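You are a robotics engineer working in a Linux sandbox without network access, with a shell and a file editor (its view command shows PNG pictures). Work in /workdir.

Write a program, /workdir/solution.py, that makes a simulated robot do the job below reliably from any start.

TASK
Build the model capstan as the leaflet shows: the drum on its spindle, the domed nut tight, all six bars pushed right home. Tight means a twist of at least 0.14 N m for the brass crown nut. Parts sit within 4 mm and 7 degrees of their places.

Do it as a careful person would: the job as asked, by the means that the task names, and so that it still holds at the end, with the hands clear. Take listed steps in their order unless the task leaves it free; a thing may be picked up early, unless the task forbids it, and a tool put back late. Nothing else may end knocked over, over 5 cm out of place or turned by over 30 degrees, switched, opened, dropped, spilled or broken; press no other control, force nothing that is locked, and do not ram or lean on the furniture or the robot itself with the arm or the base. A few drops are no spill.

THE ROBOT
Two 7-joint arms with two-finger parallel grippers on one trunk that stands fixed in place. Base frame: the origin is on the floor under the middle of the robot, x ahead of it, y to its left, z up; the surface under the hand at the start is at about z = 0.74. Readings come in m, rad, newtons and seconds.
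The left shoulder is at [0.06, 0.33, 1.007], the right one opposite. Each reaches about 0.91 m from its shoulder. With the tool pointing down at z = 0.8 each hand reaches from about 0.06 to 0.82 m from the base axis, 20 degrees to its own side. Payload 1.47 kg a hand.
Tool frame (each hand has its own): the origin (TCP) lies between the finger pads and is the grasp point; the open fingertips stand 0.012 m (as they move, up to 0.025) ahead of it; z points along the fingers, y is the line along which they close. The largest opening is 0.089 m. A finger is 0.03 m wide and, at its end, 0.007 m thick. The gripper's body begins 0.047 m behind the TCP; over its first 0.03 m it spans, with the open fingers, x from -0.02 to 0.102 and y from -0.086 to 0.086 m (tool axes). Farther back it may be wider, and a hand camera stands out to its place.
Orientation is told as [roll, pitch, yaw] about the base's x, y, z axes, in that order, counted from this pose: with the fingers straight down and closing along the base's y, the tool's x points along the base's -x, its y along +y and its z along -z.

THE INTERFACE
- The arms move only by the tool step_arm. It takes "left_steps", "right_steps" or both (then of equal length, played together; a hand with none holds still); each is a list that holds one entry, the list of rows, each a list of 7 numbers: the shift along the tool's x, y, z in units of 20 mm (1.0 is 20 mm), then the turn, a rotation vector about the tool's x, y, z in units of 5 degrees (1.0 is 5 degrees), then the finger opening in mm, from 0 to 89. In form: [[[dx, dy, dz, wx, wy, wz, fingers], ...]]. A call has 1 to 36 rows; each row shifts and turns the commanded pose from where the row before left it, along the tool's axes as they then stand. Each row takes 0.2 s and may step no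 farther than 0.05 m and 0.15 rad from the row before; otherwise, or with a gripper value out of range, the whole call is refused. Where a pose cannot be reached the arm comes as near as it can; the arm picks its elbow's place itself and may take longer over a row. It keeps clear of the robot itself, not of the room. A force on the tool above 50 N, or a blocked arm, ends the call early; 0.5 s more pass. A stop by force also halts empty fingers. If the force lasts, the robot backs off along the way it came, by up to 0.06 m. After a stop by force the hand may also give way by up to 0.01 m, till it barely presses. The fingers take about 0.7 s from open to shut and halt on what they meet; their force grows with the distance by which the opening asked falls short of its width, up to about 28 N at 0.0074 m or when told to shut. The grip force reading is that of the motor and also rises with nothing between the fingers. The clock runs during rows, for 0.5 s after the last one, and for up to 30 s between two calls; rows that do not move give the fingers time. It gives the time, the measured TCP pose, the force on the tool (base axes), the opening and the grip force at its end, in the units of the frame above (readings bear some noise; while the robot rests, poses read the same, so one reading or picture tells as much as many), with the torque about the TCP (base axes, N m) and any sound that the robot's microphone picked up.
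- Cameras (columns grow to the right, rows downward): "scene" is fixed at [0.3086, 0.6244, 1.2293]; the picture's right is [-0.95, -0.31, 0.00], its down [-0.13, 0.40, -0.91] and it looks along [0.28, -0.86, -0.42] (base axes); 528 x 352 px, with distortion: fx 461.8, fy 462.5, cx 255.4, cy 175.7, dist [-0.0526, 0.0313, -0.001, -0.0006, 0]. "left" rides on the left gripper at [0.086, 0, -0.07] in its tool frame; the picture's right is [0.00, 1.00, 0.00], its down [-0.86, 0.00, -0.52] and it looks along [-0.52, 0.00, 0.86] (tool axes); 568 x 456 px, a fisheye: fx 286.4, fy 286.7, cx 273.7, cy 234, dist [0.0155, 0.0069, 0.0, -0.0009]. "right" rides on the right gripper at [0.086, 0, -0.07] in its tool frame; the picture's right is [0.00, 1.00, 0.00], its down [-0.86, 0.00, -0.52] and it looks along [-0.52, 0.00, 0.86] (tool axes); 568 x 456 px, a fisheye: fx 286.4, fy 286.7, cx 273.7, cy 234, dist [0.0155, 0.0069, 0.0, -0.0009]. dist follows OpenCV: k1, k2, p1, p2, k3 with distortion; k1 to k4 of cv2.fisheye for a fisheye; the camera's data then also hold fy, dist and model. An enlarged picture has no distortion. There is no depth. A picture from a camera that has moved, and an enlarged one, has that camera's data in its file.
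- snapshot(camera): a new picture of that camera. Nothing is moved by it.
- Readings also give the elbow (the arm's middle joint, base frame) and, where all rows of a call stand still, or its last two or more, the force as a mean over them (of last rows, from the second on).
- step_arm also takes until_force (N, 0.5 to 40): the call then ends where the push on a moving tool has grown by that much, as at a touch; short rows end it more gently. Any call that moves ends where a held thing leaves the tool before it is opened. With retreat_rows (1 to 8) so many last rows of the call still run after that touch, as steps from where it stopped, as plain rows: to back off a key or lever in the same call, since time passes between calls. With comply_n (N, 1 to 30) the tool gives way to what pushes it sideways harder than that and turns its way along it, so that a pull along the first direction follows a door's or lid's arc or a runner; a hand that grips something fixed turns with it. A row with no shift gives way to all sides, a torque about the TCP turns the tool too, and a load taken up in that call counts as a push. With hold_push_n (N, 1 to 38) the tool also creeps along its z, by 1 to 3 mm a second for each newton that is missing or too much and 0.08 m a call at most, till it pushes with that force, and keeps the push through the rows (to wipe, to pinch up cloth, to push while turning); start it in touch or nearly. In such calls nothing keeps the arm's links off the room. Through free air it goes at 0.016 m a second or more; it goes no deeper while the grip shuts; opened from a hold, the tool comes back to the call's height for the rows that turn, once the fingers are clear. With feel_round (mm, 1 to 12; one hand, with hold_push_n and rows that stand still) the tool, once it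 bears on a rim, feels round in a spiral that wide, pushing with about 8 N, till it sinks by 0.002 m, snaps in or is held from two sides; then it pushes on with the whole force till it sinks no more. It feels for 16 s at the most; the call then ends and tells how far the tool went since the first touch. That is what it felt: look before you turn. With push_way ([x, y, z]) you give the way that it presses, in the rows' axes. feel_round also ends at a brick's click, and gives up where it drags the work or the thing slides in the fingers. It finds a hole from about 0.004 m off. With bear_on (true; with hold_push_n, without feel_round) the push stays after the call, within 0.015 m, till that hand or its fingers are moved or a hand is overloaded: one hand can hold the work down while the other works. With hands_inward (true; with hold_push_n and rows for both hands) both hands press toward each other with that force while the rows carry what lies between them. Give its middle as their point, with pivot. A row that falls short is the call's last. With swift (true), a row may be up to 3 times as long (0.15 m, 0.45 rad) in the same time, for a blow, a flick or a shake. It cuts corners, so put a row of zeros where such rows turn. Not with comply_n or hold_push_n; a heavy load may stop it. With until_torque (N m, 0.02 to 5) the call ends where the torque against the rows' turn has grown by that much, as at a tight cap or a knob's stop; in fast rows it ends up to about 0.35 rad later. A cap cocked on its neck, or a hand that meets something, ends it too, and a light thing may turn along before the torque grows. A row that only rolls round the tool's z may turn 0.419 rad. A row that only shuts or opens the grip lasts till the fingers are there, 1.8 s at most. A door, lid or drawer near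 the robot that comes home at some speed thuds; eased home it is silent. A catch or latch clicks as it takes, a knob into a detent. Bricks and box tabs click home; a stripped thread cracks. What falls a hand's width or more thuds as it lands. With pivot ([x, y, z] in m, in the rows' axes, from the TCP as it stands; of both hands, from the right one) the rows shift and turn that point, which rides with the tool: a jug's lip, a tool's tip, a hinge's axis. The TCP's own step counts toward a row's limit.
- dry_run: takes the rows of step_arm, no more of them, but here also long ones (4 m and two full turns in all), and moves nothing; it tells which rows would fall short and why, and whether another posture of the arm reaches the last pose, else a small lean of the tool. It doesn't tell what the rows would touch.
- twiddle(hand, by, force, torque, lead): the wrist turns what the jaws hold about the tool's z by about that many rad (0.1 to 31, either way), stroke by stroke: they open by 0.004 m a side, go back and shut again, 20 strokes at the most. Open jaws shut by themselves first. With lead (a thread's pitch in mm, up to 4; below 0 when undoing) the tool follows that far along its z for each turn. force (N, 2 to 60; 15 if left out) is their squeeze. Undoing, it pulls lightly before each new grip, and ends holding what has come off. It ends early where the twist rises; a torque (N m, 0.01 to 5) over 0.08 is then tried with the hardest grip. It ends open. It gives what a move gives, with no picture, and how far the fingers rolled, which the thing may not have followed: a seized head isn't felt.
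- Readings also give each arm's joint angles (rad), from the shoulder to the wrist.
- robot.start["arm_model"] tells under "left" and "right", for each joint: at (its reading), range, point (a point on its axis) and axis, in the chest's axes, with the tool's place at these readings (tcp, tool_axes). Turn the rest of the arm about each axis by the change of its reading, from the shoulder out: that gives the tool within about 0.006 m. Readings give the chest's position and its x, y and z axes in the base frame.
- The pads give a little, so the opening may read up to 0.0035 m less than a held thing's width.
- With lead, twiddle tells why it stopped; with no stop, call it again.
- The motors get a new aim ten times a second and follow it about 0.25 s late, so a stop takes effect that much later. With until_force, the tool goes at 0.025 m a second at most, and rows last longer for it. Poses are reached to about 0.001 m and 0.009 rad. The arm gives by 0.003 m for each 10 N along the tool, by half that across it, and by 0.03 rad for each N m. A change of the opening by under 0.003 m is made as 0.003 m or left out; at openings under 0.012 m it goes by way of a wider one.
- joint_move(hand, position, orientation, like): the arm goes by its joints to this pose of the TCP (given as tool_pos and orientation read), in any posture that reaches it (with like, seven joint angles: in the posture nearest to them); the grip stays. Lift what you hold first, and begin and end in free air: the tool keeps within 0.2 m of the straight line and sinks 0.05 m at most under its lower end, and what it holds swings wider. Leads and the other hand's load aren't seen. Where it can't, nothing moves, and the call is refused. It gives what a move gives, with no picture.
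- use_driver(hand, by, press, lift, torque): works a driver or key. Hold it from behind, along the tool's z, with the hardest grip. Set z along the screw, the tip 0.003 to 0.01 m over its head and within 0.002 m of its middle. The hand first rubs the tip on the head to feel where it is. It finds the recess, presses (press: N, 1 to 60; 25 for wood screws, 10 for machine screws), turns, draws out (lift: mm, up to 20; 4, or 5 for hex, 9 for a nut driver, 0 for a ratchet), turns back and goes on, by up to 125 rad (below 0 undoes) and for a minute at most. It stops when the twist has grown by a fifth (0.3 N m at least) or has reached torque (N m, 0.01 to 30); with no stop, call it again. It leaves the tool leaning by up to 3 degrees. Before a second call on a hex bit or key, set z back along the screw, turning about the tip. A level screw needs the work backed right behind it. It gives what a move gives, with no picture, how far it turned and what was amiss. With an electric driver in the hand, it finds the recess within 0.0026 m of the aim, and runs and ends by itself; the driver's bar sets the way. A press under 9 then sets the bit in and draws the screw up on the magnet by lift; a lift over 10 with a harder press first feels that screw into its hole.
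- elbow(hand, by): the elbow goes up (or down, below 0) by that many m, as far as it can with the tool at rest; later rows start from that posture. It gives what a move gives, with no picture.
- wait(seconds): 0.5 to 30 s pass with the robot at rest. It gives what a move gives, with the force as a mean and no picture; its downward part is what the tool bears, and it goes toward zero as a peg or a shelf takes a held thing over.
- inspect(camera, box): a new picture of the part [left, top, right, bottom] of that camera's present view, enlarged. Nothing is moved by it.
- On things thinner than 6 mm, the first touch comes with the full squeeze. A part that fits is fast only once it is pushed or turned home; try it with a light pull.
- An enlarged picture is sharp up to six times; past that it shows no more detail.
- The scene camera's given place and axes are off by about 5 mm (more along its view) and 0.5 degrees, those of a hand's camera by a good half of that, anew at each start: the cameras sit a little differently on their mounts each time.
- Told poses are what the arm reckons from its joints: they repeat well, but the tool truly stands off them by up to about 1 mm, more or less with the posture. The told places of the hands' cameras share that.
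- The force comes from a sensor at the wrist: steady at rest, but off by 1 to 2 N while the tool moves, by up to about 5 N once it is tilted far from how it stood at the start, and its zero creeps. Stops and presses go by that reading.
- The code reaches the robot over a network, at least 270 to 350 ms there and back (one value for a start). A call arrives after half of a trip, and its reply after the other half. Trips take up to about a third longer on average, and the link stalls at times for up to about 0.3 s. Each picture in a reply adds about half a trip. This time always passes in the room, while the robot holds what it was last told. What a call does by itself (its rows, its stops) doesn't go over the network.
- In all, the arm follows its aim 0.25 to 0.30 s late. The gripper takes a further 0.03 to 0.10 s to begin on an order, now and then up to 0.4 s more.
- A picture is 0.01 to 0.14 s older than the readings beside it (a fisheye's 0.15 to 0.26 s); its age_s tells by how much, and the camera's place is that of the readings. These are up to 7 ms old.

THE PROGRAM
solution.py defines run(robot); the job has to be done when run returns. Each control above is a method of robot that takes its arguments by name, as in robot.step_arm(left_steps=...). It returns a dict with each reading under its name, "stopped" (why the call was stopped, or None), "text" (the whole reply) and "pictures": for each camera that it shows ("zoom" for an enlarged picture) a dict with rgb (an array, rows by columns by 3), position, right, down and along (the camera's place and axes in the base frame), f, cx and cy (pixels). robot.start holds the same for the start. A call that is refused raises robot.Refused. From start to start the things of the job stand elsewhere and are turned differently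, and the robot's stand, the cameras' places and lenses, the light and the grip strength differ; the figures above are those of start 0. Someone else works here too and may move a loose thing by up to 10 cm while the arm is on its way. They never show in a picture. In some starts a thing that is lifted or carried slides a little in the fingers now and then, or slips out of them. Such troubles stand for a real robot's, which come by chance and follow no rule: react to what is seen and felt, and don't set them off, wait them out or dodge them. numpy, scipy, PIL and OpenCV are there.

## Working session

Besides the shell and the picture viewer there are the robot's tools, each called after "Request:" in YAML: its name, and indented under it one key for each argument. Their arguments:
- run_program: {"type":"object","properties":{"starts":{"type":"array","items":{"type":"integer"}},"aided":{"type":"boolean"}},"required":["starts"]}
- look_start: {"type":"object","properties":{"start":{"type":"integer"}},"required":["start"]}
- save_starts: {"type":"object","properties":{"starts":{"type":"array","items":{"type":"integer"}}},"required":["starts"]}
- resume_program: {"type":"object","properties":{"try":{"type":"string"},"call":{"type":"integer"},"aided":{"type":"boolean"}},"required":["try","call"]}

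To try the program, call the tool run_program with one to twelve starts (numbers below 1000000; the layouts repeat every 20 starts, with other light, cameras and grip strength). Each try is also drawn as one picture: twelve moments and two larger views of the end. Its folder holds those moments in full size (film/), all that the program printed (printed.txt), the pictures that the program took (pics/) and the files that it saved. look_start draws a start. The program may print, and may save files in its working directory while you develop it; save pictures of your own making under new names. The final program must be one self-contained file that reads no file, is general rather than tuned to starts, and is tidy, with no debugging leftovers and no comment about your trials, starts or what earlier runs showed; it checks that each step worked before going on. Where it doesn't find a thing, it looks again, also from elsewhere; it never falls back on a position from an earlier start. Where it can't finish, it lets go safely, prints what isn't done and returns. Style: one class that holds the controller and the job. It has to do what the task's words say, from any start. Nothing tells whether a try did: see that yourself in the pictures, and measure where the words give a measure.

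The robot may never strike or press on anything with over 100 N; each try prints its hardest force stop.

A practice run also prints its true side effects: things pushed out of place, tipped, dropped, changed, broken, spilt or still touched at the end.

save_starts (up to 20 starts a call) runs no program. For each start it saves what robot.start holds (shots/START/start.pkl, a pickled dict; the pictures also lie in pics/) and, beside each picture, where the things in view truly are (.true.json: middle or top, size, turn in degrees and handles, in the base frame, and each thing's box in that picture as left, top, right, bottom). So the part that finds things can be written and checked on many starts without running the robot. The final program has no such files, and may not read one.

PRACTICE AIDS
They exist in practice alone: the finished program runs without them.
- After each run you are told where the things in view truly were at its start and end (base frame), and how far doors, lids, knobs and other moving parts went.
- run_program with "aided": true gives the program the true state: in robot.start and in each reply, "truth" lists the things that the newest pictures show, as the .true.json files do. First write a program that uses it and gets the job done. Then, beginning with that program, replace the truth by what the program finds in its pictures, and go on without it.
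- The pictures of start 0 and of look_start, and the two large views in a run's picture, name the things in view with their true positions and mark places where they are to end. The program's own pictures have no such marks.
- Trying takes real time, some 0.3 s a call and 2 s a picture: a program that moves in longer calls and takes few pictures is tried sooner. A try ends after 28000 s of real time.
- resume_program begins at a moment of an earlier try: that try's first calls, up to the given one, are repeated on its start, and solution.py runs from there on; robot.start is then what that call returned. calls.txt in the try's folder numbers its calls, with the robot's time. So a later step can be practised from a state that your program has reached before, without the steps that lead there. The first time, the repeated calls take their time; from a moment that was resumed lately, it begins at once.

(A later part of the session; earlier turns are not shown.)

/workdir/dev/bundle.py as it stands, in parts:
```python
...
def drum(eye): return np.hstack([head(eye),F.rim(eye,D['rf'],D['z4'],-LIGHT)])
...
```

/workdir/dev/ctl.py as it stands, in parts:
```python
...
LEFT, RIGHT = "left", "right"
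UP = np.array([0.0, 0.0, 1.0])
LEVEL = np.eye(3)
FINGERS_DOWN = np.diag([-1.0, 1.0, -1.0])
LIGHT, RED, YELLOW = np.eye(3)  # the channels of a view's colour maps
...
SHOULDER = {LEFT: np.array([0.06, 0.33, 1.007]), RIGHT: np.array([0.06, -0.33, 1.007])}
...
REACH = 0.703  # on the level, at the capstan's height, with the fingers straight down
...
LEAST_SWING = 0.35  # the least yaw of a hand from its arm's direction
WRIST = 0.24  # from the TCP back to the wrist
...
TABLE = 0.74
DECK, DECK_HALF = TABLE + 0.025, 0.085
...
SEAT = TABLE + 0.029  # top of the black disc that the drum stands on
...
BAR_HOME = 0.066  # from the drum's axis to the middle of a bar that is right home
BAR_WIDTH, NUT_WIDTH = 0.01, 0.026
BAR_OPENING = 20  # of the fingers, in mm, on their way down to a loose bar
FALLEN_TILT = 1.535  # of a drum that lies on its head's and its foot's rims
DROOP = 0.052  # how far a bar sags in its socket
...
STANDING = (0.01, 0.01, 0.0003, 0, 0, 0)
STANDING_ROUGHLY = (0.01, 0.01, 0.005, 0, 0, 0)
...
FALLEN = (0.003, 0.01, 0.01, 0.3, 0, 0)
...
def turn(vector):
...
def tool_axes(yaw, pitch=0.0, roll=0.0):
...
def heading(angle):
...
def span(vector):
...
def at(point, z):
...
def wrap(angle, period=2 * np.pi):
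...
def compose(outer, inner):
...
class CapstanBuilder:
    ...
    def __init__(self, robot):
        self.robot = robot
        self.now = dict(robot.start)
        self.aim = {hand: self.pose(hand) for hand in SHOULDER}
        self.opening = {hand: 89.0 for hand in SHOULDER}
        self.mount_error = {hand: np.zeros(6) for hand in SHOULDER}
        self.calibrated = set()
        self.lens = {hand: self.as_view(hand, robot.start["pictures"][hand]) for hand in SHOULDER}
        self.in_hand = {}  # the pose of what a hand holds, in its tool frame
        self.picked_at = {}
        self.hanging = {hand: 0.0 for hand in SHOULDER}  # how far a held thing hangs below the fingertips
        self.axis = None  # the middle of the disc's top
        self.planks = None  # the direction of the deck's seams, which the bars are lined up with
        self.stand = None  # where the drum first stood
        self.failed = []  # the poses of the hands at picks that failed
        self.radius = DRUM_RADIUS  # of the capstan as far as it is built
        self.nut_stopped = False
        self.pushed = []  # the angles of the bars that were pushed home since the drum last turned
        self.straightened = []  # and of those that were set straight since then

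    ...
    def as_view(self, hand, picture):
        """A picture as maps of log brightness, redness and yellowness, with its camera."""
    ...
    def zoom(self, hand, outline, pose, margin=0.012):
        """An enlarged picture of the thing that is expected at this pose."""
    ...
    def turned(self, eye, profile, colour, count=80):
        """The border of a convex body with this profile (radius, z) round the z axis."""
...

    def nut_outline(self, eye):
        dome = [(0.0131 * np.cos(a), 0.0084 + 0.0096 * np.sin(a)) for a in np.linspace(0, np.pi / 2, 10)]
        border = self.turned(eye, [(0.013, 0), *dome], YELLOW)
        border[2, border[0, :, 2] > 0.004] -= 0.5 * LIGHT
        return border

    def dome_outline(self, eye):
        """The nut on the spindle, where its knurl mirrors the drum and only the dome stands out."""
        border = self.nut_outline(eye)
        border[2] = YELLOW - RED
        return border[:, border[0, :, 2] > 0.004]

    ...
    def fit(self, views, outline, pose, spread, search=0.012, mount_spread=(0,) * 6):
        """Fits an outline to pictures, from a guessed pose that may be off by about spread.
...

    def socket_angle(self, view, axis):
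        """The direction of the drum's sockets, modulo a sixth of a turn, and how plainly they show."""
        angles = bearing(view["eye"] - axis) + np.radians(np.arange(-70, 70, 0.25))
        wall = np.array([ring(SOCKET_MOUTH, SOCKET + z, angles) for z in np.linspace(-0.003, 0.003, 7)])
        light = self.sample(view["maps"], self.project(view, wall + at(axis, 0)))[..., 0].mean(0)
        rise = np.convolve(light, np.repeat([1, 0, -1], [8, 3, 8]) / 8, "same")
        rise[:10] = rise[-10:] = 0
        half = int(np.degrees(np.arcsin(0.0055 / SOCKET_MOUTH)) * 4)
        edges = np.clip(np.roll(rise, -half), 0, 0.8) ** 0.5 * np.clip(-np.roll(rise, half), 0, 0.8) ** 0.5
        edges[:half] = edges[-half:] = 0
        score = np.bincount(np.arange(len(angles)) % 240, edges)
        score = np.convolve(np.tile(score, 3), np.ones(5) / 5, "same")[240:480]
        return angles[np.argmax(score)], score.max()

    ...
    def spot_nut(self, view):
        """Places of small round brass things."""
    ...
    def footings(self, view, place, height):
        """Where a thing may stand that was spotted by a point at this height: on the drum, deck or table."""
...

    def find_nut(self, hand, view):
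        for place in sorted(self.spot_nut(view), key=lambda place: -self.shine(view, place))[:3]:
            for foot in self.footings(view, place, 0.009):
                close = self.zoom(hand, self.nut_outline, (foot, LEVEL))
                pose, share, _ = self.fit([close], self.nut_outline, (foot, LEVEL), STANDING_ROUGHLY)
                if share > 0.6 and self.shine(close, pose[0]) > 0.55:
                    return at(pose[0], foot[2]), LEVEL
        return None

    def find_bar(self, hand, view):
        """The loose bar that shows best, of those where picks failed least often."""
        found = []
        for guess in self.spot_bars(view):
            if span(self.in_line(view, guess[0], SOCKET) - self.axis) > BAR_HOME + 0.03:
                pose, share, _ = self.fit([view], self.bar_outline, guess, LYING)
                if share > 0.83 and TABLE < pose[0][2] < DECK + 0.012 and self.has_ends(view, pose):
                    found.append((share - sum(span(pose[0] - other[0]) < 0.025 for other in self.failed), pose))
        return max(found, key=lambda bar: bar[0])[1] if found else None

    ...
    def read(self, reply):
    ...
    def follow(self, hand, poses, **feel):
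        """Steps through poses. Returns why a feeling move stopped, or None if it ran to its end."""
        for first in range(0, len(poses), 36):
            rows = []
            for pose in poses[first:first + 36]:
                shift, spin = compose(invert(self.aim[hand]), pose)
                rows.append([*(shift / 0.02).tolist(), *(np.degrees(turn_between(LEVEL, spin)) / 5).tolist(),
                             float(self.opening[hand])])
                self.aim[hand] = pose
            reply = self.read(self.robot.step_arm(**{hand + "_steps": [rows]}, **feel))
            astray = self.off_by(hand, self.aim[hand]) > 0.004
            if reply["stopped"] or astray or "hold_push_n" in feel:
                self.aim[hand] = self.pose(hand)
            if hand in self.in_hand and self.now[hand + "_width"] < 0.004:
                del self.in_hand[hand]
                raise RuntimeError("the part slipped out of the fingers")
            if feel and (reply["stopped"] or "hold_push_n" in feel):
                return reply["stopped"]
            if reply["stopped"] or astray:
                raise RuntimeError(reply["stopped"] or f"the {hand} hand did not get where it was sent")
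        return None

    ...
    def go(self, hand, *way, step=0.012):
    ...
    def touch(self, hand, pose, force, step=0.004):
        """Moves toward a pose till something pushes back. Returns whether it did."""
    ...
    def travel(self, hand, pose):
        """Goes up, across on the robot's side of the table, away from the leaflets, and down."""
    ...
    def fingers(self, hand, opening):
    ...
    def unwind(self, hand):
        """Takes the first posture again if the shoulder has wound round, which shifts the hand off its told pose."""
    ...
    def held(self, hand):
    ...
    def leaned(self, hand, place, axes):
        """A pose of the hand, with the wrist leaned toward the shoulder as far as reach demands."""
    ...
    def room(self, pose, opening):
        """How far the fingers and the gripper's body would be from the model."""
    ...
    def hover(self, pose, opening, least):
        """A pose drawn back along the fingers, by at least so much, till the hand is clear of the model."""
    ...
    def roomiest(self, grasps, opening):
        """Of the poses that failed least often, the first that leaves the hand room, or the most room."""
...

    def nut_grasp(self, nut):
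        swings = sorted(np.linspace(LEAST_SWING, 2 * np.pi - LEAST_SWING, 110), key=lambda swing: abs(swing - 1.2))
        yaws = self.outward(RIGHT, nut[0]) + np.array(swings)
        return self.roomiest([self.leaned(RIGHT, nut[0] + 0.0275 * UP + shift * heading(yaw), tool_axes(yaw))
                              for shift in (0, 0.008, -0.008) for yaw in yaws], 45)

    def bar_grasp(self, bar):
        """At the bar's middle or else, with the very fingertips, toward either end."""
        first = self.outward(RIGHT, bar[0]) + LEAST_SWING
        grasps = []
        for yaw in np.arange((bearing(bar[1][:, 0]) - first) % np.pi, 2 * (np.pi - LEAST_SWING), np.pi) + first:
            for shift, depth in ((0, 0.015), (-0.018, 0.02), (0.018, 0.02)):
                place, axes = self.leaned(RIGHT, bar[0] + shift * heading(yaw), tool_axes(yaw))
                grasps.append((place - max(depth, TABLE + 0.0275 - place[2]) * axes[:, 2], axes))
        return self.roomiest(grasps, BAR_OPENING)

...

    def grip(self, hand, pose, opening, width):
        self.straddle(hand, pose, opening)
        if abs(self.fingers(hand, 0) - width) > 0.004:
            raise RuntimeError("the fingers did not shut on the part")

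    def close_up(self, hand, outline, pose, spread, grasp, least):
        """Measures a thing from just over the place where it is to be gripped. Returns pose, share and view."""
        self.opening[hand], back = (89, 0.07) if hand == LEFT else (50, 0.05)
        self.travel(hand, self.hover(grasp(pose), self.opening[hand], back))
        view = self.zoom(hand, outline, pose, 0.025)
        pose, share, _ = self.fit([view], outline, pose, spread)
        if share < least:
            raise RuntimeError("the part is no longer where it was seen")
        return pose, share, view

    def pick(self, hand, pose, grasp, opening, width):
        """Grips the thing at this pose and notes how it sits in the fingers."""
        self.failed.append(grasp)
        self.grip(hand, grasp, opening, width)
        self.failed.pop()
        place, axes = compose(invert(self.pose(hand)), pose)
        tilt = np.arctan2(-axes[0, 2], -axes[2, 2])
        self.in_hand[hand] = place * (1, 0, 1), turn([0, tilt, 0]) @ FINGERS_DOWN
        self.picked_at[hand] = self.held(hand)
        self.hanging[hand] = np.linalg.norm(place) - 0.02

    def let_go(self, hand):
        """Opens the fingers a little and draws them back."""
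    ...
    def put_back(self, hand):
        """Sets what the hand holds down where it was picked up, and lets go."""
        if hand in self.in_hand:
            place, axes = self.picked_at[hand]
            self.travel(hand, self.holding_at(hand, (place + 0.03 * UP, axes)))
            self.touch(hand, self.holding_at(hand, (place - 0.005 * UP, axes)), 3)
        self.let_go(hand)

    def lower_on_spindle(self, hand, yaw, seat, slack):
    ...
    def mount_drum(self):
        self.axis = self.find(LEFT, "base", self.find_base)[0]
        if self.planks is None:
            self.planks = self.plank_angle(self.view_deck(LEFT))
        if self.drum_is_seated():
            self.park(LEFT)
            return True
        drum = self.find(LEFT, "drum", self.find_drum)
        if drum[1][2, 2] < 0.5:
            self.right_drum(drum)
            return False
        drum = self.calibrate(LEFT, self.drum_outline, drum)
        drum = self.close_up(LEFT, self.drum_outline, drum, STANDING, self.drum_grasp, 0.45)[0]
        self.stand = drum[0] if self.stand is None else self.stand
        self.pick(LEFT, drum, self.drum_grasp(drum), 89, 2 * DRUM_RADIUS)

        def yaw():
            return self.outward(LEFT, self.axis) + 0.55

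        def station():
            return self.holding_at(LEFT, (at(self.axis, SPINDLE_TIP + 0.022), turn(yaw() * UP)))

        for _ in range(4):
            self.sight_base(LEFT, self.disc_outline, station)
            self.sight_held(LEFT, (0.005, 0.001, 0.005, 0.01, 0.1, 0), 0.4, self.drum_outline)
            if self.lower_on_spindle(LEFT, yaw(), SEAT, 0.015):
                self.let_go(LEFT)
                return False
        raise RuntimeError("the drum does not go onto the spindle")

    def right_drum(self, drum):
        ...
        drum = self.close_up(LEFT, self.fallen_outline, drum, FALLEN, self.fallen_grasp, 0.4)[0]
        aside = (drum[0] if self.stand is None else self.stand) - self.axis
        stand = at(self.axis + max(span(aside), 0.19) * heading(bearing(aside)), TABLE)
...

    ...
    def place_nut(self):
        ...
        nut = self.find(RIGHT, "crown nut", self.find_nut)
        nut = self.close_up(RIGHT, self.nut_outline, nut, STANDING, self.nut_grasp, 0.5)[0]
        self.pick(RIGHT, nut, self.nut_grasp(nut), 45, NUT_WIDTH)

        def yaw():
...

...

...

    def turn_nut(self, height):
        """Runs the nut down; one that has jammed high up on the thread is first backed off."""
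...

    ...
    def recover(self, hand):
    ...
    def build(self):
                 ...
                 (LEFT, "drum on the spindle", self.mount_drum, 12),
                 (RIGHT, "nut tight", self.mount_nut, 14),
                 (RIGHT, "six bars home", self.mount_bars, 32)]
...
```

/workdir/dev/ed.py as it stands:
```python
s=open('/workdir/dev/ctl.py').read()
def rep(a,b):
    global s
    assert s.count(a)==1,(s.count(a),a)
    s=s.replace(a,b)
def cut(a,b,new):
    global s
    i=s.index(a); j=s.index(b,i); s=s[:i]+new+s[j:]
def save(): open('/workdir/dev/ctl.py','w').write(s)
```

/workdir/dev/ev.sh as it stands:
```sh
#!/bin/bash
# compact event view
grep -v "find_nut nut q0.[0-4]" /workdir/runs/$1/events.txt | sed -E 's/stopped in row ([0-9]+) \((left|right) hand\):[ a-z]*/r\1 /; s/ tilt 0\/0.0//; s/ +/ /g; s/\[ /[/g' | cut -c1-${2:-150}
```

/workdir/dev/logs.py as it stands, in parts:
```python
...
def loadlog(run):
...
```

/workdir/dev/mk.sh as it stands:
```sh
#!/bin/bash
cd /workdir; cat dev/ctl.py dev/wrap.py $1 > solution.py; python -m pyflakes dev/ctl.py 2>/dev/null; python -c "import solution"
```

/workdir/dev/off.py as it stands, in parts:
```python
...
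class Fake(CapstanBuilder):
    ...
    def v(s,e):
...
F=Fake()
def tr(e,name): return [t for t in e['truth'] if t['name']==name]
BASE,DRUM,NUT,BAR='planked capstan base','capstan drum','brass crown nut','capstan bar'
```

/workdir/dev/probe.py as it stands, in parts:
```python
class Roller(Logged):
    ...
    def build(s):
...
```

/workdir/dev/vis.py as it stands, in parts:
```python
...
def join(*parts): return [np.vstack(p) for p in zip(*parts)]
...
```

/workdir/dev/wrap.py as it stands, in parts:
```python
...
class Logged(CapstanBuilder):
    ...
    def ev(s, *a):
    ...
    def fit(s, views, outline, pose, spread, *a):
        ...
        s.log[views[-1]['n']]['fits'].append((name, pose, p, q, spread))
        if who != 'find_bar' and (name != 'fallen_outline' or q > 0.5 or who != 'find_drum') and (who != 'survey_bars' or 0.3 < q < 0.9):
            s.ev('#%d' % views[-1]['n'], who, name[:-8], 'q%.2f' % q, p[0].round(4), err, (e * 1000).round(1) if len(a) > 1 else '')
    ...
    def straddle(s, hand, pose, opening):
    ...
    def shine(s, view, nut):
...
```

```bash
cd /workdir/dev; python - <<'E'
from ed import *
rep("""        self.picked_at = {}
""","""        self.picked_at = {}
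        self.last_held = {}  # where that thing was when the hand last had it
""")
rep("""            if hand in self.in_hand and self.now[hand + "_width"] < 0.004:
                del self.in_hand[hand]
                raise RuntimeError("the part slipped out of the fingers")
""","""            if hand in self.in_hand:
                self.last_held[hand] = self.held(hand)[0]
                if self.now[hand + "_width"] < 0.004:
                    del self.in_hand[hand]
                    raise RuntimeError("the part slipped out of the fingers")
""")
rep('''    def dome_outline(self, eye):''','''    def underside_outline(self, eye):
        """The nut upside down, with its dark bore."""
        border = self.nut_outline(eye)
        border[2] = YELLOW
        return np.hstack([border, self.turned(eye, [(0.0033, 0)], -LIGHT, 30)])

    def dome_outline(self, eye):''')
rep('''    def socket_angle(self, view, axis):''','''    def fit_fallen_nut(self, view, foot):
        """Tries the nut upright, upside down and on its side. Returns the place under it, its axes and the share."""
        lies = [(LEVEL, NUT_HALF, self.nut_outline, STANDING),
                (FINGERS_DOWN, NUT_HALF, self.underside_outline, STANDING)]
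        lies += [(turn(yaw * UP) @ turn([0, np.pi / 2, 0]), NUT_WIDTH / 2, self.nut_outline, FALLEN)
                 for yaw in np.arange(12) * np.pi / 6]
        fits = [self.fit([view], outline, (foot + height * UP - NUT_HALF * axes[:, 2], axes), spread)
                for axes, height, outline, spread in lies]
        (place, axes), share, _ = max(fits, key=lambda fit: fit[1] + 0.1 * abs(fit[0][1][2, 2]))
        return (at(place + NUT_HALF * axes[:, 2], foot[2]), axes), share

    def socket_angle(self, view, axis):''')
rep("BAR_WIDTH, NUT_WIDTH = 0.01, 0.026\n","BAR_WIDTH, NUT_WIDTH = 0.01, 0.026\nNUT_HALF = 0.0085  # half the nut's height\n")
save()
E
cat > n4.py <<'E'
from off import *
import glob,sys
ims=[];lab=[]
for run in ['051_start302','051_start300','051_start301','051_start303','051_start309','047_start9','048_start11','049_start13']:
    L=loadlog(run)
    for i,e in enumerate(L):
        if e['tag'] in('close_up','find_nut') and e['fits'] and e['fits'][0][0]=='nut_outline' and e['truth'] and tr(e,NUT):
            t=tr(e,NUT)[0]; g=e['fits'][0][1][0]
            if span(g-t['centre'])>0.02 or (e['tag']=='find_nut' and i>110): continue
            F.mount_error[e['hand']]=e['error']; v=F.v(e); t0=time.time()
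            (p,a),q=F.fit_fallen_nut(v,g)
            print(run,i,e['tag'],t['tilt'],'->%.0f'%np.degrees(np.arccos(np.clip(a[2,2],-1,1))),'q%.2f'%q,'up %.2f'%e['fits'][0][3],((p-t['centre'])[:2]*1000).round(1),'%.1fs'%(time.time()-t0))
E
python n4.py
```

```text
051_start302 24 find_nut 0 ->0 q0.90 up 0.91 [-2.5  1.2] 0.8s
051_start302 25 close_up 0 ->0 q0.79 up 0.75 [-1.1  0.3] 0.9s
051_start302 31 find_nut 180 ->180 q0.82 up 0.75 [-1.5  0.7] 0.8s
051_start302 42 find_nut 180 ->180 q0.86 up 0.78 [-1.3 -0.5] 0.8s
051_start302 44 find_nut 180 ->0 q0.37 up 0.35 [1.7 9.3] 0.6s
051_start302 63 find_nut 180 ->180 q0.85 up 0.76 [-2.1  1.3] 0.8s
051_start302 73 find_nut 180 ->180 q0.91 up 0.70 [-1.4 -0.7] 0.8s
051_start302 75 find_nut 180 ->0 q0.42 up 0.38 [1.5 9. ] 0.6s
051_start302 94 find_nut 180 ->180 q0.80 up 0.61 [-1.8  1.2] 0.4s
051_start302 104 find_nut 180 ->180 q0.90 up 0.77 [-1.4 -0.4] 0.7s
051_start302 106 find_nut 180 ->0 q0.37 up 0.31 [1.6 9. ] 0.7s
051_start302 118 close_up 180 ->180 q0.59 up 0.44 [-0.7  0.7] 0.6s
051_start302 150 close_up 180 ->180 q0.61 up 0.46 [-0.7  0.3] 0.9s
051_start302 178 close_up 180 ->180 q0.63 up 0.36 [-0.7  0.4] 1.0s
051_start302 207 close_up 180 ->180 q0.63 up 0.35 [-0.8  0.5] 0.9s
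051_start302 238 close_up 180 ->180 q0.62 up 0.43 [-0.5  0.6] 1.0s
051_start300 24 find_nut 0 ->0 q0.56 up 0.80 [-0.8  0.1] 0.7s
051_start300 25 close_up 0 ->0 q0.87 up 0.86 [ 0.2 -0.6] 0.7s
051_start300 29 find_nut 0 ->0 q0.61 up 0.78 [-0.4  0.5] 0.8s
051_start300 30 close_up 0 ->0 q0.86 up 0.86 [0.3 0.1] 0.9s
051_start301 24 find_nut 0 ->0 q0.95 up 0.97 [ 1.8 -1.2] 0.7s
051_start301 25 close_up 0 ->0 q0.86 up 0.86 [1.  0.3] 0.9s
051_start301 29 find_nut 0 ->0 q0.94 up 0.95 [ 1.2 -0.9] 0.7s
051_start301 30 close_up 0 ->0 q0.84 up 0.85 [0.6 0.1] 0.9s
051_start303 33 find_nut 0 ->0 q0.99 up 0.99 [-1.2  0.7] 0.8s
051_start303 34 close_up 0 ->0 q0.86 up 0.88 [0.  0.8] 0.9s
051_start309 25 find_nut 0 ->0 q0.96 up 0.96 [-1.3  1.3] 0.5s
051_start309 30 find_nut 0 ->0 q0.99 up 0.97 [-1.3  0.9] 0.8s
051_start309 31 close_up 0 ->0 q0.88 up 0.87 [-0.8  0.7] 0.9s
047_start9 13 find_nut 0 ->0 q0.74 up 0.79 [-0.3 -0.6] 0.9s
047_start9 14 close_up 0 ->0 q0.86 up 0.91 [-0.2 -0.9] 0.6s
048_start11 13 find_nut 0 ->0 q0.67 up 0.34 [ 0.4 -0.2] 1.0s
048_start11 16 find_nut 0 ->0 q0.68 up 0.63 [ 0.5 -0.3] 1.1s
048_start11 17 close_up 0 ->0 q0.58 up 0.58 [ 0.7 -0.5] 0.8s
049_start13 13 find_nut 0 ->0 q0.68 up 0.66 [-0.1  1.9] 0.7s
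049_start13 14 close_up 0 ->0 q0.81 up 0.82 [0.8 0.8] 0.4s
049_start13 18 find_nut 0 ->0 q0.66 up 0.67 [0.  1.8] 0.4s
049_start13 19 close_up 0 ->0 q0.90 up 0.88 [0.7 0.8] 0.4s
049_start13 23 find_nut 0 ->0 q0.70 up 0.68 [0.3 1.7] 0.4s
049_start13 24 close_up 0 ->0 q0.55 up 0.56 [-0.1  0.4] 0.4s
049_start13 28 find_nut 0 ->0 q0.67 up 0.67 [0.2 1.6] 0.4s
049_start13 29 close_up 0 ->0 q0.95 up 0.94 [0.7 0.6] 0.5s
```

```bash
cd /workdir/dev; python - <<'E'
from ed import *
cut('    def find_nut(self, hand, view):','    def find_bar(','''    def find_nut(self, hand, view):
        """The polished nut; or, as a fallen one looks like any other, a nut near where it left the fingers."""
        for place in sorted(self.spot_nut(view), key=lambda place: -self.shine(view, place)):
            for foot in self.footings(view, place, NUT_HALF):
                close = self.zoom(hand, self.nut_outline, (foot, LEVEL))
                pose, share, _ = self.fit([close], self.nut_outline, (foot, LEVEL), STANDING_ROUGHLY)
                if share > 0.6 and self.shine(close, pose[0]) > 0.55:
                    return at(pose[0], foot[2]), LEVEL
                if hand in self.last_held and span(foot - self.last_held[hand]) < 0.15:
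                    pose, share = self.fit_fallen_nut(close, foot)
                    if share > 0.6 and pose[1][2, 2] < 0.5:
                        return pose[0], LEVEL
        return None

''')
cut('    def nut_grasp(self, nut):','    def bar_grasp(','''    def nut_grasp(self, nut):
        """Across the nut's knurl, with its dome up, down or along the fingers' width."""
        outward, dome = self.outward(RIGHT, nut[0]), nut[1][:, 2]
        swings = sorted(np.linspace(LEAST_SWING, 2 * np.pi - LEAST_SWING, 110), key=lambda swing: abs(swing - 1.2))
        across = [abs(np.cross(heading(outward + swing), dome)[2]) for swing in swings]
        yaws = outward + np.array(swings)[np.array(across) < min(across) + 0.1]
        return self.roomiest([self.leaned(RIGHT, nut[0] + 0.0275 * UP + shift * heading(yaw), tool_axes(yaw))
                              for shift in (0, 0.008, -0.008) for yaw in yaws], 45)

''')
rep('''        nut = self.close_up(RIGHT, self.nut_outline, nut, STANDING, self.nut_grasp, 0.5)[0]
        self.pick(RIGHT, nut, self.nut_grasp(nut), 45, NUT_WIDTH)
''','''        nut, share, view = self.close_up(RIGHT, self.nut_outline, nut, STANDING, self.nut_grasp, 0.2)
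        if RIGHT in self.last_held:
            nut, share = self.fit_fallen_nut(view, nut[0])
        if share < 0.5:
            raise RuntimeError("the nut is no longer where it was seen")
        self.pick(RIGHT, (nut[0], LEVEL), self.nut_grasp(nut), 45, NUT_WIDTH)
        if nut[1][2, 2] < 0.5:
            self.roll_nut(2 if nut[1][2, 2] < -0.5 else 1)
            return
''')
rep('''    def turn_nut(self, height):''','''    def roll_nut(self, quarters):
        """Sets the held nut on the deck's nearest corner, where the hand has room, and tips it by quarter turns."""
        outward = self.outward(RIGHT, self.axis)
        slant = wrap(self.planks + np.pi / 4 - outward, np.pi / 2)
        foot = at(self.axis - 0.093 * heading(outward + slant), DECK)
        yaw = outward + slant + np.copysign(np.pi / 2, slant)

        def grasp(pitch, lift=0.0):
            return compose((foot + (NUT_WIDTH / 2 + lift) * UP, tool_axes(yaw, pitch)), ((0.005, 0, -0.0185), LEVEL))

        self.picked_at[RIGHT] = foot, turn(yaw * UP)
        self.put_back(RIGHT)
        self.opening[RIGHT] = 40
        self.travel(RIGHT, grasp(1.0, 0.04))
        for _ in range(quarters):
            self.go(RIGHT, grasp(1.0, 0.004))
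            self.touch(RIGHT, grasp(1.0), 4)
            self.shut(RIGHT, NUT_WIDTH)
            self.go(RIGHT, grasp(1.0, 0.01), grasp(1.0 - np.pi / 2, 0.01))
            self.touch(RIGHT, grasp(1.0 - np.pi / 2, -0.002), 2, 0.001)
            self.fingers(RIGHT, 36)
            self.go(RIGHT, grasp(1.0 - np.pi / 2, 0.005))
        self.let_go(RIGHT)

    def turn_nut(self, height):''')
rep('''        self.straddle(hand, pose, opening)
        if abs(self.fingers(hand, 0) - width) > 0.004:
            raise RuntimeError("the fingers did not shut on the part")
''','''        self.straddle(hand, pose, opening)
        self.shut(hand, width)
''')
rep('''    def grip(self, hand, pose, opening, width):''','''    def shut(self, hand, width):
        if abs(self.fingers(hand, 0) - width) > 0.004:
            raise RuntimeError("the fingers did not shut on the part")

    def grip(self, hand, pose, opening, width):''')
rep('(RIGHT, "nut tight", self.mount_nut, 14)','(RIGHT, "nut tight", self.mount_nut, 18)')
save()
E
cat stopnut.py
cat > lost.py <<'E'

class StopNut(Logged):
    def mount_bars(s): raise KeyboardInterrupt
    def turn_nut(s, h): raise KeyboardInterrupt
    def shut(s, hand, w):
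        super().shut(hand, w); r = s.robot.snapshot(camera=hand)
        s.ev('shut', s.now[hand + '_width'], s.now[hand + '_joint angles'], s.now[hand + '_force'], [(t['centre'], t['tilt']) for t in r.get('truth', []) if 'crown' in t['name']])
    def place_nut(s):
        s.last_held.setdefault(RIGHT, np.array(LOST)); super().place_nut()
def run(robot):
    j = StopNut(robot)
    try: j.build()
    except KeyboardInterrupt: print('dev limit')
    finally:
        pickle.dump(j.log, open('log.pkl', 'wb')); open('events.txt', 'w').write('\n'.join(j.events) + '\n')
E
cp lost.py probe.py; echo "LOST=(0.47,0.06,0.8); LIMIT=3" >> probe.py; sed -i "s/if who != 'find_bar' and/if who != 'find_bar' and (who != '<listcomp>' and who != 'fit_fallen_nut' or q > 0.5) and/" wrap.py; cd ..; dev/mk.sh dev/probe.py
```

```text
class StopNut(Logged):
    def mount_bars(s): raise KeyboardInterrupt
def run(robot):
    j = StopNut(robot)
    try: j.build()
    except KeyboardInterrupt: print('dev limit')
    finally:
        pickle.dump(j.log, open('log.pkl', 'wb')); open('events.txt', 'w').write('\n'.join(j.events) + '\n')
```

Request:
resume_program:
  try: "051_start302"
  call: 59
  aided: true

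```text
start 302: the program ran to its end; ended at 274 s after 82 calls; force stops 0; side effects: none; picture: runs/056_start302/film.png
truly, at the start (base frame, m): planked capstan base middle [0.64, -0.025, 0.798], turned -141.0 degrees; capstan drum middle [0.672, 0.155, 0.778], turned -60.0 degrees; capstan bar middle [0.52, -0.299, 0.757], turned -73.0 degrees; capstan bar middle [0.561, -0.288, 0.757], turned -78.0 degrees; capstan bar middle [0.601, -0.277, 0.757], turned -74.0 degrees; capstan bar middle [0.642, -0.265, 0.757], turned -72.0 degrees; capstan bar middle [0.682, -0.254, 0.757], turned -77.0 degrees; capstan bar middle [0.723, -0.243, 0.757], turned -75.0 degrees; brass crown nut middle [0.474, 0.059, 0.748], turned 148.0 degrees; safety goggles middle [0.2, -0.65, 0.987], turned 180.0 degrees; bar rest middle [0.621, -0.271, 0.746], turned -75.0 degrees
truly, at the end (base frame, m): planked capstan base middle [0.641, -0.026, 0.798], turned -141.0 degrees; capstan drum middle [0.641, -0.026, 0.807], turned -78.0 degrees; capstan bar middle [0.52, -0.299, 0.757], turned -73.0 degrees; capstan bar middle [0.561, -0.288, 0.757], turned -78.0 degrees; capstan bar middle [0.601, -0.277, 0.757], turned -74.0 degrees; capstan bar middle [0.642, -0.265, 0.757], turned -72.0 degrees; capstan bar middle [0.682, -0.254, 0.757], turned -77.0 degrees; capstan bar middle [0.723, -0.243, 0.757], turned -75.0 degrees; brass crown nut middle [0.641, -0.026, 0.86], turned 103.0 degrees; capstan leaflet middle [0.897, -0.047, 0.873], turned -93.0 degrees; towing winch middle [0.491, 0.385, 0.753], turned -96.0 degrees; bar rest middle [0.621, -0.271, 0.746], turned -75.0 degrees; orange funnel middle [0.558, 0.31, 0.761], turned -90.0 degrees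; ballast bar middle [0.553, 0.385, 0.748], turned -93.0 degrees; ballast bar middle [0.603, 0.385, 0.748], turned -87.0 degrees; brass thumb nut middle [0.623, 0.31, 0.748], turned 90.0 degrees
nut tight: the fingers did not shut on the part
dev limit
```

```bash
cd /workdir; dev/ev.sh 056_start302 260 | tail -42
```

```text
 146.5 #13 find_nut nut q0.61 [0.6226 0.3175 0.739 ] err [-244.6 -196.1 0.6] tilt 180/0.0 
 146.5 shine 0.16
 146.5 #14 find_nut nut q0.61 [0.6855 0.317 0.739 ] err [-236.8 -258.4 0.5] tilt 180/0.0 
 146.5 shine 0.14
 146.5 #15 find_nut nut q0.76 [0.4508 0.0574 0.7406] err [-6. 4.6 -0.6] tilt 180/0.0 
 146.5 shine 0.07
 146.5 #15 fit_fallen_nut nut q0.76 [0.4503 0.0578 0.74 ] err [-6.4 5. -0. ] tilt 180/0.0 
 146.5 #15 fit_fallen_nut underside q0.84 [0.4548 0.0533 0.757 ] 
 146.5 #15 fit_fallen_nut nut q0.56 [0.4494 0.0546 0.7525] err [-3.4 6.3 -12.5] tilt 180/90.0 
 146.5 #15 fit_fallen_nut nut q0.51 [0.4525 0.0494 0.7525] err [2.2 3.8 -12.5] tilt 180/90.0 
 146.5 #15 fit_fallen_nut nut q0.57 [0.4562 0.0471 0.7529] err [4.9 0.4 -12.9] tilt 180/90.0 
 146.5 #15 fit_fallen_nut nut q0.59 [0.4582 0.0498 0.751 ] err [2.4 -1.9 -11. ] tilt 180/90.0 
 146.5 #15 fit_fallen_nut nut q0.60 [0.4593 0.0501 0.7516] err [2.3 -3.1 -11.6] tilt 180/90.0 
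 146.5 #15 fit_fallen_nut nut q0.55 [0.4605 0.0531 0.7524] err [-0.6 -4.6 -12.4] tilt 180/90.0 
 146.5 #15 fit_fallen_nut nut q0.55 [0.4543 0.0589 0.7523] err [-7. 0.9 -12.3] tilt 180/90.0 
 146.5 #15 fit_fallen_nut nut q0.60 [0.4513 0.0587 0.7517] err [-7.2 3.9 -11.7] tilt 180/90.0 
 146.5 #15 fit_fallen_nut nut q0.71 [0.4531 0.0545 0.7534] err [-2.8 2.6 -13.4] tilt 180/90.0 
 154.5 #16 close_up nut q0.50 [0.4548 0.0569 0.74 ] err [-5. -0.9 -0. ] tilt 180/0.0 
 154.5 #16 fit_fallen_nut underside q0.72 [0.456 0.0524 0.7571] 
 154.5 #16 fit_fallen_nut nut q0.61 [0.4587 0.0474 0.7527] err [5.3 -0.5 -12.7] tilt 180/90.0 
 154.5 straddle [0.456 0.052 0.768] swing 1.22 room 49.5
 165.4 shut 0.0257 [0.497, 0.567, 0.291, 1.908, -0.248, 0.696, 2.086] [-0.4, -0.1, -0.2] [([0.455, 0.052, 0.749], 180)]
 178.9 > touch r9 [0.5476, -0.0036, 0.7927] [0.2, 0.3, -0.4]
 192.9 shut 0.0259 [-0.724, 1.162, 1.141, 2.244, 0.052, -0.052, -1.503] [1.2, -0.9, -0.2] [([0.548, -0.004, 0.774], 179)]
 200.9 > touch r9 [0.5519, 0.0097, 0.7947] [-1.0, 0.6, 0.3]
 211.8 PROBLEM the fingers did not shut on the part ['mount_nut', 'place_nut', 'place_nut', 'roll_nut', 'shut', 'shut'] [0.5448, -0.0173, 0.7925] [0.003, 1.0, -1.792] [-0.728, 1.166, 1.147, 2.244, 0.066, -0.049, -1.524] 
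 230.8 UNWOUND right [-0.958, 0.941, 1.384, 2.335, 0.106, 0.12, -1.367]
 235.4 #17 sight_base capstan q0.82 [0.6405 -0.0255 0.769 ] err [-0.5 0.4 0. ] 
 235.4 #18 nut_height dome q0.00 [0.6405 -0.0255 0.849 ] err [-22.5 -133.3 -109.4] 
 235.4 #20 find_nut nut q0.93 [0.5084 -0.0618 0.7402] err [-0.4 1.6 -0.2] 
 235.4 shine 1.01
 241.9 #21 close_up nut q0.83 [0.5095 -0.0619 0.74 ] err [0.1 0.4 -0. ] 
 241.9 #21 fit_fallen_nut nut q0.82 [0.5095 -0.0619 0.7401] err [0.2 0.4 -0.1] 
 241.9 #21 fit_fallen_nut nut q0.51 [0.5139 -0.0658 0.7523] err [1.3 -5.3 -12.4] tilt 0/90.0 
 241.9 straddle [0.51 -0.062 0.768] swing 0.45 room 16.0
 252.9 shut 0.0259 [0.339, 0.49, 0.206, 2.016, -0.168, 0.656, 2.81] [-0.2, 0.2, -0.3] [([0.509, -0.062, 0.749], 0)]
 258.7 #22 sight_base capstan q0.71 [0.6406 -0.0255 0.769 ] err [-0.5 0.4 0. ] 
 258.7 #23 sight_held nut q0.70 [0.6409 -0.026 0.8756] err [-0. 0.1 -0.6] tilt 1/0.4 
 258.7 held [-0.5 0.4 26.2] slid [-0.2 0.4 -1. ] [-0. 0. 0.]
 267.3 > touch r8 [0.6411, -0.0259, 0.8788] [-0.2, 0.3, 0.1]
 273.1 #24 sight_base capstan q0.78 [0.64 -0.0255 0.7691] err [-0.6 1. -0.1] 
 273.1 #25 nut_height dome q0.56 [0.6399 -0.0255 0.8525] err [-0.6 1.1 -0.5] 
```

```bash
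cd /workdir; grep -n "" runs/056_start302/calls.txt | sed -n 44,62p | tr '\n' ';'; cat > dev/roll2.py <<'E'

class Roller(Logged):
    def follow(s, hand, poses, **feel):
        r = super().follow(hand, poses, **feel)
        if s.rolling:
            p = s.read(s.robot.snapshot(camera=hand)); s.as_view(hand, p['pictures'][hand])
            t = [(t['centre'], t['tilt']) for t in p.get('truth', []) if 'crown' in t['name']]
            s.ev('#%d' % (len(s.log) - 1), 'ROLL', s.now['right_tool_pos'], s.now['right_orientation'][1], s.now['right_width'], s.now['right_force'], t, np.round(s.now['right_joint angles'][4:], 1))
        return r
    def build(s):
        s.axis = np.array([0.6405, -0.0255, SEAT]); s.planks = np.radians(39); s.rolling = False
        s.unwind(RIGHT); nut = np.array([0.456, 0.052, TABLE]), LEVEL
        s.opening[RIGHT] = 45
        s.pick(RIGHT, nut, s.nut_grasp(nut), 45, NUT_WIDTH); s.rolling = True; s.roll_nut(2)
def run(robot):
    j = Roller(robot)
    try: j.build()
    finally:
        pickle.dump(j.log, open('log.pkl', 'wb')); open('events.txt', 'w').write('\n'.join(j.events) + '\n')
E
dev/mk.sh dev/roll2.py
```

```text
44:44 88.8 s step_arm;45:45 89.2 s inspect;46:46 89.7 s inspect;47:47 90.2 s snapshot;48:48 91.0 s inspect;49:49 95.5 s step_arm;50:50 95.9 s inspect;51:51 97.7 s step_arm;52:52 99.0 s step_arm;53:53 100.3 s step_arm;54:54 101.6 s step_arm;55:55 104.1 s step_arm;56:56 106.0 s step_arm;57:57 108.1 s step_arm;58:58 109.7 s step_arm;59:59 111.6 s step_arm;60:60 111.9 s snapshot;61:61 112.4 s snapshot;62:62 114.2 s joint_move;
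```

Request:
resume_program:
  try: "051_start302"
  call: 59
  aided: true

```text
start 302: the program crashed; ended at 140 s after 14 calls; force stops 0; side effects: cs drum is still touched; picture: runs/057_start302/film.png
truly, at the start (base frame, m): planked capstan base middle [0.64, -0.025, 0.798], turned -141.0 degrees; capstan drum middle [0.672, 0.155, 0.778], turned -60.0 degrees; capstan bar middle [0.52, -0.299, 0.757], turned -73.0 degrees; capstan bar middle [0.561, -0.288, 0.757], turned -78.0 degrees; capstan bar middle [0.601, -0.277, 0.757], turned -74.0 degrees; capstan bar middle [0.642, -0.265, 0.757], turned -72.0 degrees; capstan bar middle [0.682, -0.254, 0.757], turned -77.0 degrees; capstan bar middle [0.723, -0.243, 0.757], turned -75.0 degrees; brass crown nut middle [0.474, 0.059, 0.748], turned 148.0 degrees; safety goggles middle [0.2, -0.65, 0.987], turned 180.0 degrees; bar rest middle [0.621, -0.271, 0.746], turned -75.0 degrees
truly, at the end (base frame, m): planked capstan base middle [0.642, -0.025, 0.798], turned -141.0 degrees; capstan drum middle [0.642, -0.025, 0.807], turned -79.0 degrees; capstan bar middle [0.52, -0.299, 0.757], turned -73.0 degrees; capstan bar middle [0.561, -0.288, 0.757], turned -78.0 degrees; capstan bar middle [0.601, -0.277, 0.757], turned -74.0 degrees; capstan bar middle [0.642, -0.265, 0.757], turned -72.0 degrees; capstan bar middle [0.723, -0.243, 0.757], turned -75.0 degrees; brass crown nut middle [0.55, -0.015, 0.773], turned -133.0 degrees; bar rest middle [0.621, -0.271, 0.746], turned -75.0 degrees; towing winch middle [0.491, 0.385, 0.753], turned -96.0 degrees; orange funnel middle [0.558, 0.31, 0.761], turned -90.0 degrees; ballast bar middle [0.553, 0.385, 0.748],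 turned -93.0 degrees; brass thumb nut middle [0.623, 0.31, 0.748], turned 90.0 degrees; capstan leaflet middle [0.897, -0.047, 0.873], turned -93.0 degrees; brass thumb nut middle [0.685, 0.31, 0.748], turned 90.0 degrees; ballast bar middle [0.603, 0.385, 0.748], turned -87.0 degrees
Traceback (most recent call last):
  File "solution.py", line 1349, in run
    try: j.build()
         ~~~~~~~^^
  File "solution.py", line 1346, in build
    s.pick(RIGHT, nut, s.nut_grasp(nut), 45, NUT_WIDTH); s.rolling = True; s.roll_nut(2)
                                                                           ~~~~~~~~~~^^^
  File "solution.py", line 1083, in roll_nut
    self.put_back(RIGHT)
    ~~~~~~~~~~~~~^^^^^^^
  File "solution.py", line 918, in put_back
    self.let_go(hand)
    ~~~~~~~~~~~^^^^^^
  File "solution.py", line 906, in let_go
    self.fingers(hand, min(89, 1000 * self.now[hand + "_width"] + 16))
    ~~~~~~~~~~~~^^^^^^^^^^^^^^^^^^^^^^^^^^^^^^^^^^^^^^^^^^^^^^^^^^^^^^
  File "solution.py", line 764, in fingers
    self.follow(hand, [self.aim[hand]] * 3)
    ~~~~~~~~~~~^^^^^^^^^^^^^^^^^^^^^^^^^^^^
  File "solution.py", line 1336, in follow
    r = super().follow(hand, poses, **feel)
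  File "solution.py", line 721, in follow
    raise RuntimeError(reply["stopped"] or f"the {hand} hand did not get where it was sent")
RuntimeError: the right hand did not get where it was sent
```

```bash
cd /workdir; dev/ev.sh 057_start302 200 | tail -22
```

```text
 111.6 straddle [0.456 0.052 0.768] swing 1.22 room 49.5
 134.3 #2 ROLL [0.5473, -0.0155, 0.8225] 0.003 0.0257 [-0.3, 0.2, -0.9] [([0.547, -0.015, 0.803], 180)] [-0.5 0.9 -0.6]
 137.6 > follow r9 [0.5482, -0.0146, 0.7928] [-0.2, -0.2, -0.2]
 137.6 #3 ROLL [0.5482, -0.0146, 0.7928] 0.003 0.0257 [-0.2, -0.2, -0.2] [([0.548, -0.014, 0.774], 180)] [-0.6 0.9 -0.5]
```

```bash
cd /workdir/dev; python - <<'E'
from ed import *
cut('    def roll_nut(self, quarters):','    def turn_nut(','''    def roll_nut(self, quarters):
        """Sets the fallen nut down where it first stood and tips it up from its dome to its side to its base."""
        foot, raised, lowered = self.stand[RIGHT], 1.0, (-0.57, -0.1)

        def grasp(yaw, pitch, lift=0.0):
            return compose((foot + (0.015 + lift) * UP, tool_axes(yaw, pitch)), ((0.002, 0, -0.019), LEVEL))

        def ease(yaw):
            poses = [compose(grasp(yaw, pitch), (-back * UP, LEVEL))
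                     for pitch in (raised, *lowered) for back in np.linspace(0, WRIST, 5)]
            spans = [span(place - SHOULDER[RIGHT]) for place, _ in poses]
            return min(0.02, min(spans) - 0.25, REACH - max(spans), *[self.room(pose, 45) for pose in poses])

        yaw = max(self.outward(RIGHT, foot) + np.array(sorted(np.linspace(0.5, 2 * np.pi - 0.5, 25),
                                                              key=lambda swing: abs(swing - np.pi))), key=ease)
        self.picked_at[RIGHT] = foot, turn(yaw * UP)
        self.put_back(RIGHT)
        self.opening[RIGHT] = 40
        self.travel(RIGHT, grasp(yaw, raised, 0.025))
        for pitch in lowered[-quarters:]:
            self.touch(RIGHT, grasp(yaw, raised), 4)
            self.shut(RIGHT, NUT_WIDTH)
            self.go(RIGHT, grasp(yaw, raised, 0.01), grasp(yaw, pitch, 0.01))
            self.touch(RIGHT, grasp(yaw, pitch, -0.008), 2, 0.001)
            self.fingers(RIGHT, 34)
            self.go(RIGHT, grasp(yaw, pitch, 0.004 if pitch == lowered[0] else 0.03), grasp(yaw, raised, 0.004))
        self.let_go(RIGHT)

''')
rep('''            self.fingers(RIGHT, 34)
            self.go(RIGHT, grasp(yaw, pitch, 0.004 if pitch == lowered[0] else 0.03), grasp(yaw, raised, 0.004))
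''','''            self.fingers(RIGHT, 34)
            self.go(RIGHT, grasp(yaw, pitch, 0.004))
''')
rep('''        for pitch in lowered[-quarters:]:
            self.touch(RIGHT, grasp(yaw, raised), 4)
''','''        for pitch in lowered[-quarters:]:
            self.go(RIGHT, grasp(yaw, raised, 0.004))
            self.touch(RIGHT, grasp(yaw, raised), 4)
''')
rep("        self.stand = None  # where the drum first stood\n","")
rep("        self.last_held = {}  # where that thing was when the hand last had it\n","        self.last_held = {}  # where that thing was when the hand last had it\n        self.stand = {}  # where the drum and the nut first stood, by the hand that picks them\n")
rep("        self.stand = drum[0] if self.stand is None else self.stand\n","")
rep("(drum[0] if self.stand is None else self.stand) - self.axis","self.stand.get(LEFT, drum[0]) - self.axis")
rep("""        self.picked_at[hand] = self.held(hand)
""","""        self.picked_at[hand] = self.held(hand)
        self.stand.setdefault(hand, pose[0])
""")
save()
E
cat > roll2.py <<'E'

class Roller(Logged):
    def fingers(s, hand, opening):
        r = super().fingers(hand, opening)
        p = s.read(s.robot.snapshot(camera=hand))
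        s.t = t = [(t['centre'], t['tilt']) for t in p.get('truth', []) if 'crown' in t['name']]
        s.ev('ROLL', s.now['right_tool_pos'], s.now['right_orientation'][1], s.now['right_width'], t, np.round(s.now['right_joint angles'], 1))
        return r
    def build(s):
        s.axis = np.array([0.6405, -0.0255, SEAT]); s.planks = np.radians(39); s.t = [([0.456, 0.052, 0], 180)]
        for stand in STANDS:
            s.unwind(RIGHT); nut = at(s.t[0][0], TABLE), LEVEL; s.stand[RIGHT] = at(stand, TABLE); s.ev('STAND', stand)
            s.opening[RIGHT] = 45; s.travel(RIGHT, s.hover(s.nut_grasp(nut), 45, 0.05))
            try:
                s.pick(RIGHT, nut, s.nut_grasp(nut), 45, NUT_WIDTH); s.roll_nut(2)
            except RuntimeError: s.recover(RIGHT)
            s.fingers(RIGHT, 80)
            if not s.t: break
def run(robot):
    j = Roller(robot)
    try: j.build()
    finally:
        pickle.dump(j.log, open('log.pkl', 'wb')); open('events.txt', 'w').write('\n'.join(j.events) + '\n')
STANDS=[(0.474,0.059),(0.49,-0.1),(0.4,-0.19),(0.6,-0.16),(0.56,0.11),(0.42,-0.03)]
E
cd ..; dev/mk.sh dev/roll2.py
```

```text
(no output)
```

Request:
resume_program:
  try: "051_start302"
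  call: 59
  aided: true

```text
start 302: the program ran to its end; ended at 618 s after 215 calls; force stops 0; side effects: none; picture: runs/058_start302/film.png
truly, at the start (base frame, m): planked capstan base middle [0.64, -0.025, 0.798], turned -141.0 degrees; capstan drum middle [0.672, 0.155, 0.778], turned -60.0 degrees; capstan bar middle [0.52, -0.299, 0.757], turned -73.0 degrees; capstan bar middle [0.561, -0.288, 0.757], turned -78.0 degrees; capstan bar middle [0.601, -0.277, 0.757], turned -74.0 degrees; capstan bar middle [0.642, -0.265, 0.757], turned -72.0 degrees; capstan bar middle [0.682, -0.254, 0.757], turned -77.0 degrees; capstan bar middle [0.723, -0.243, 0.757], turned -75.0 degrees; brass crown nut middle [0.474, 0.059, 0.748], turned 148.0 degrees; safety goggles middle [0.2, -0.65, 0.987], turned 180.0 degrees; bar rest middle [0.621, -0.271, 0.746], turned -75.0 degrees
truly, at the end (base frame, m): planked capstan base middle [0.641, -0.024, 0.798], turned -140.0 degrees; capstan drum middle [0.641, -0.024, 0.807], turned -77.0 degrees; capstan bar middle [0.52, -0.299, 0.757], turned -73.0 degrees; capstan bar middle [0.561, -0.288, 0.757], turned -78.0 degrees; capstan bar middle [0.601, -0.277, 0.757], turned -74.0 degrees; capstan bar middle [0.642, -0.265, 0.757], turned -72.0 degrees; capstan bar middle [0.682, -0.254, 0.757], turned -77.0 degrees; capstan bar middle [0.723, -0.243, 0.757], turned -75.0 degrees; brass crown nut middle [0.417, -0.036, 0.753], turned -26.0 degrees; bar rest middle [0.621, -0.271, 0.746], turned -75.0 degrees; towing winch middle [0.491, 0.385, 0.753], turned -96.0 degrees; orange funnel middle [0.558, 0.31, 0.761], turned -90.0 degrees; ballast bar middle [0.553, 0.385, 0.748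], turned -93.0 degrees; ballast bar middle [0.603, 0.385, 0.748], turned -87.0 degrees; green tugboat deck middle [0.461, 0.612, 0.754], turned -90.0 degrees; brass thumb nut middle [0.623, 0.31, 0.748], turned 90.0 degrees
```

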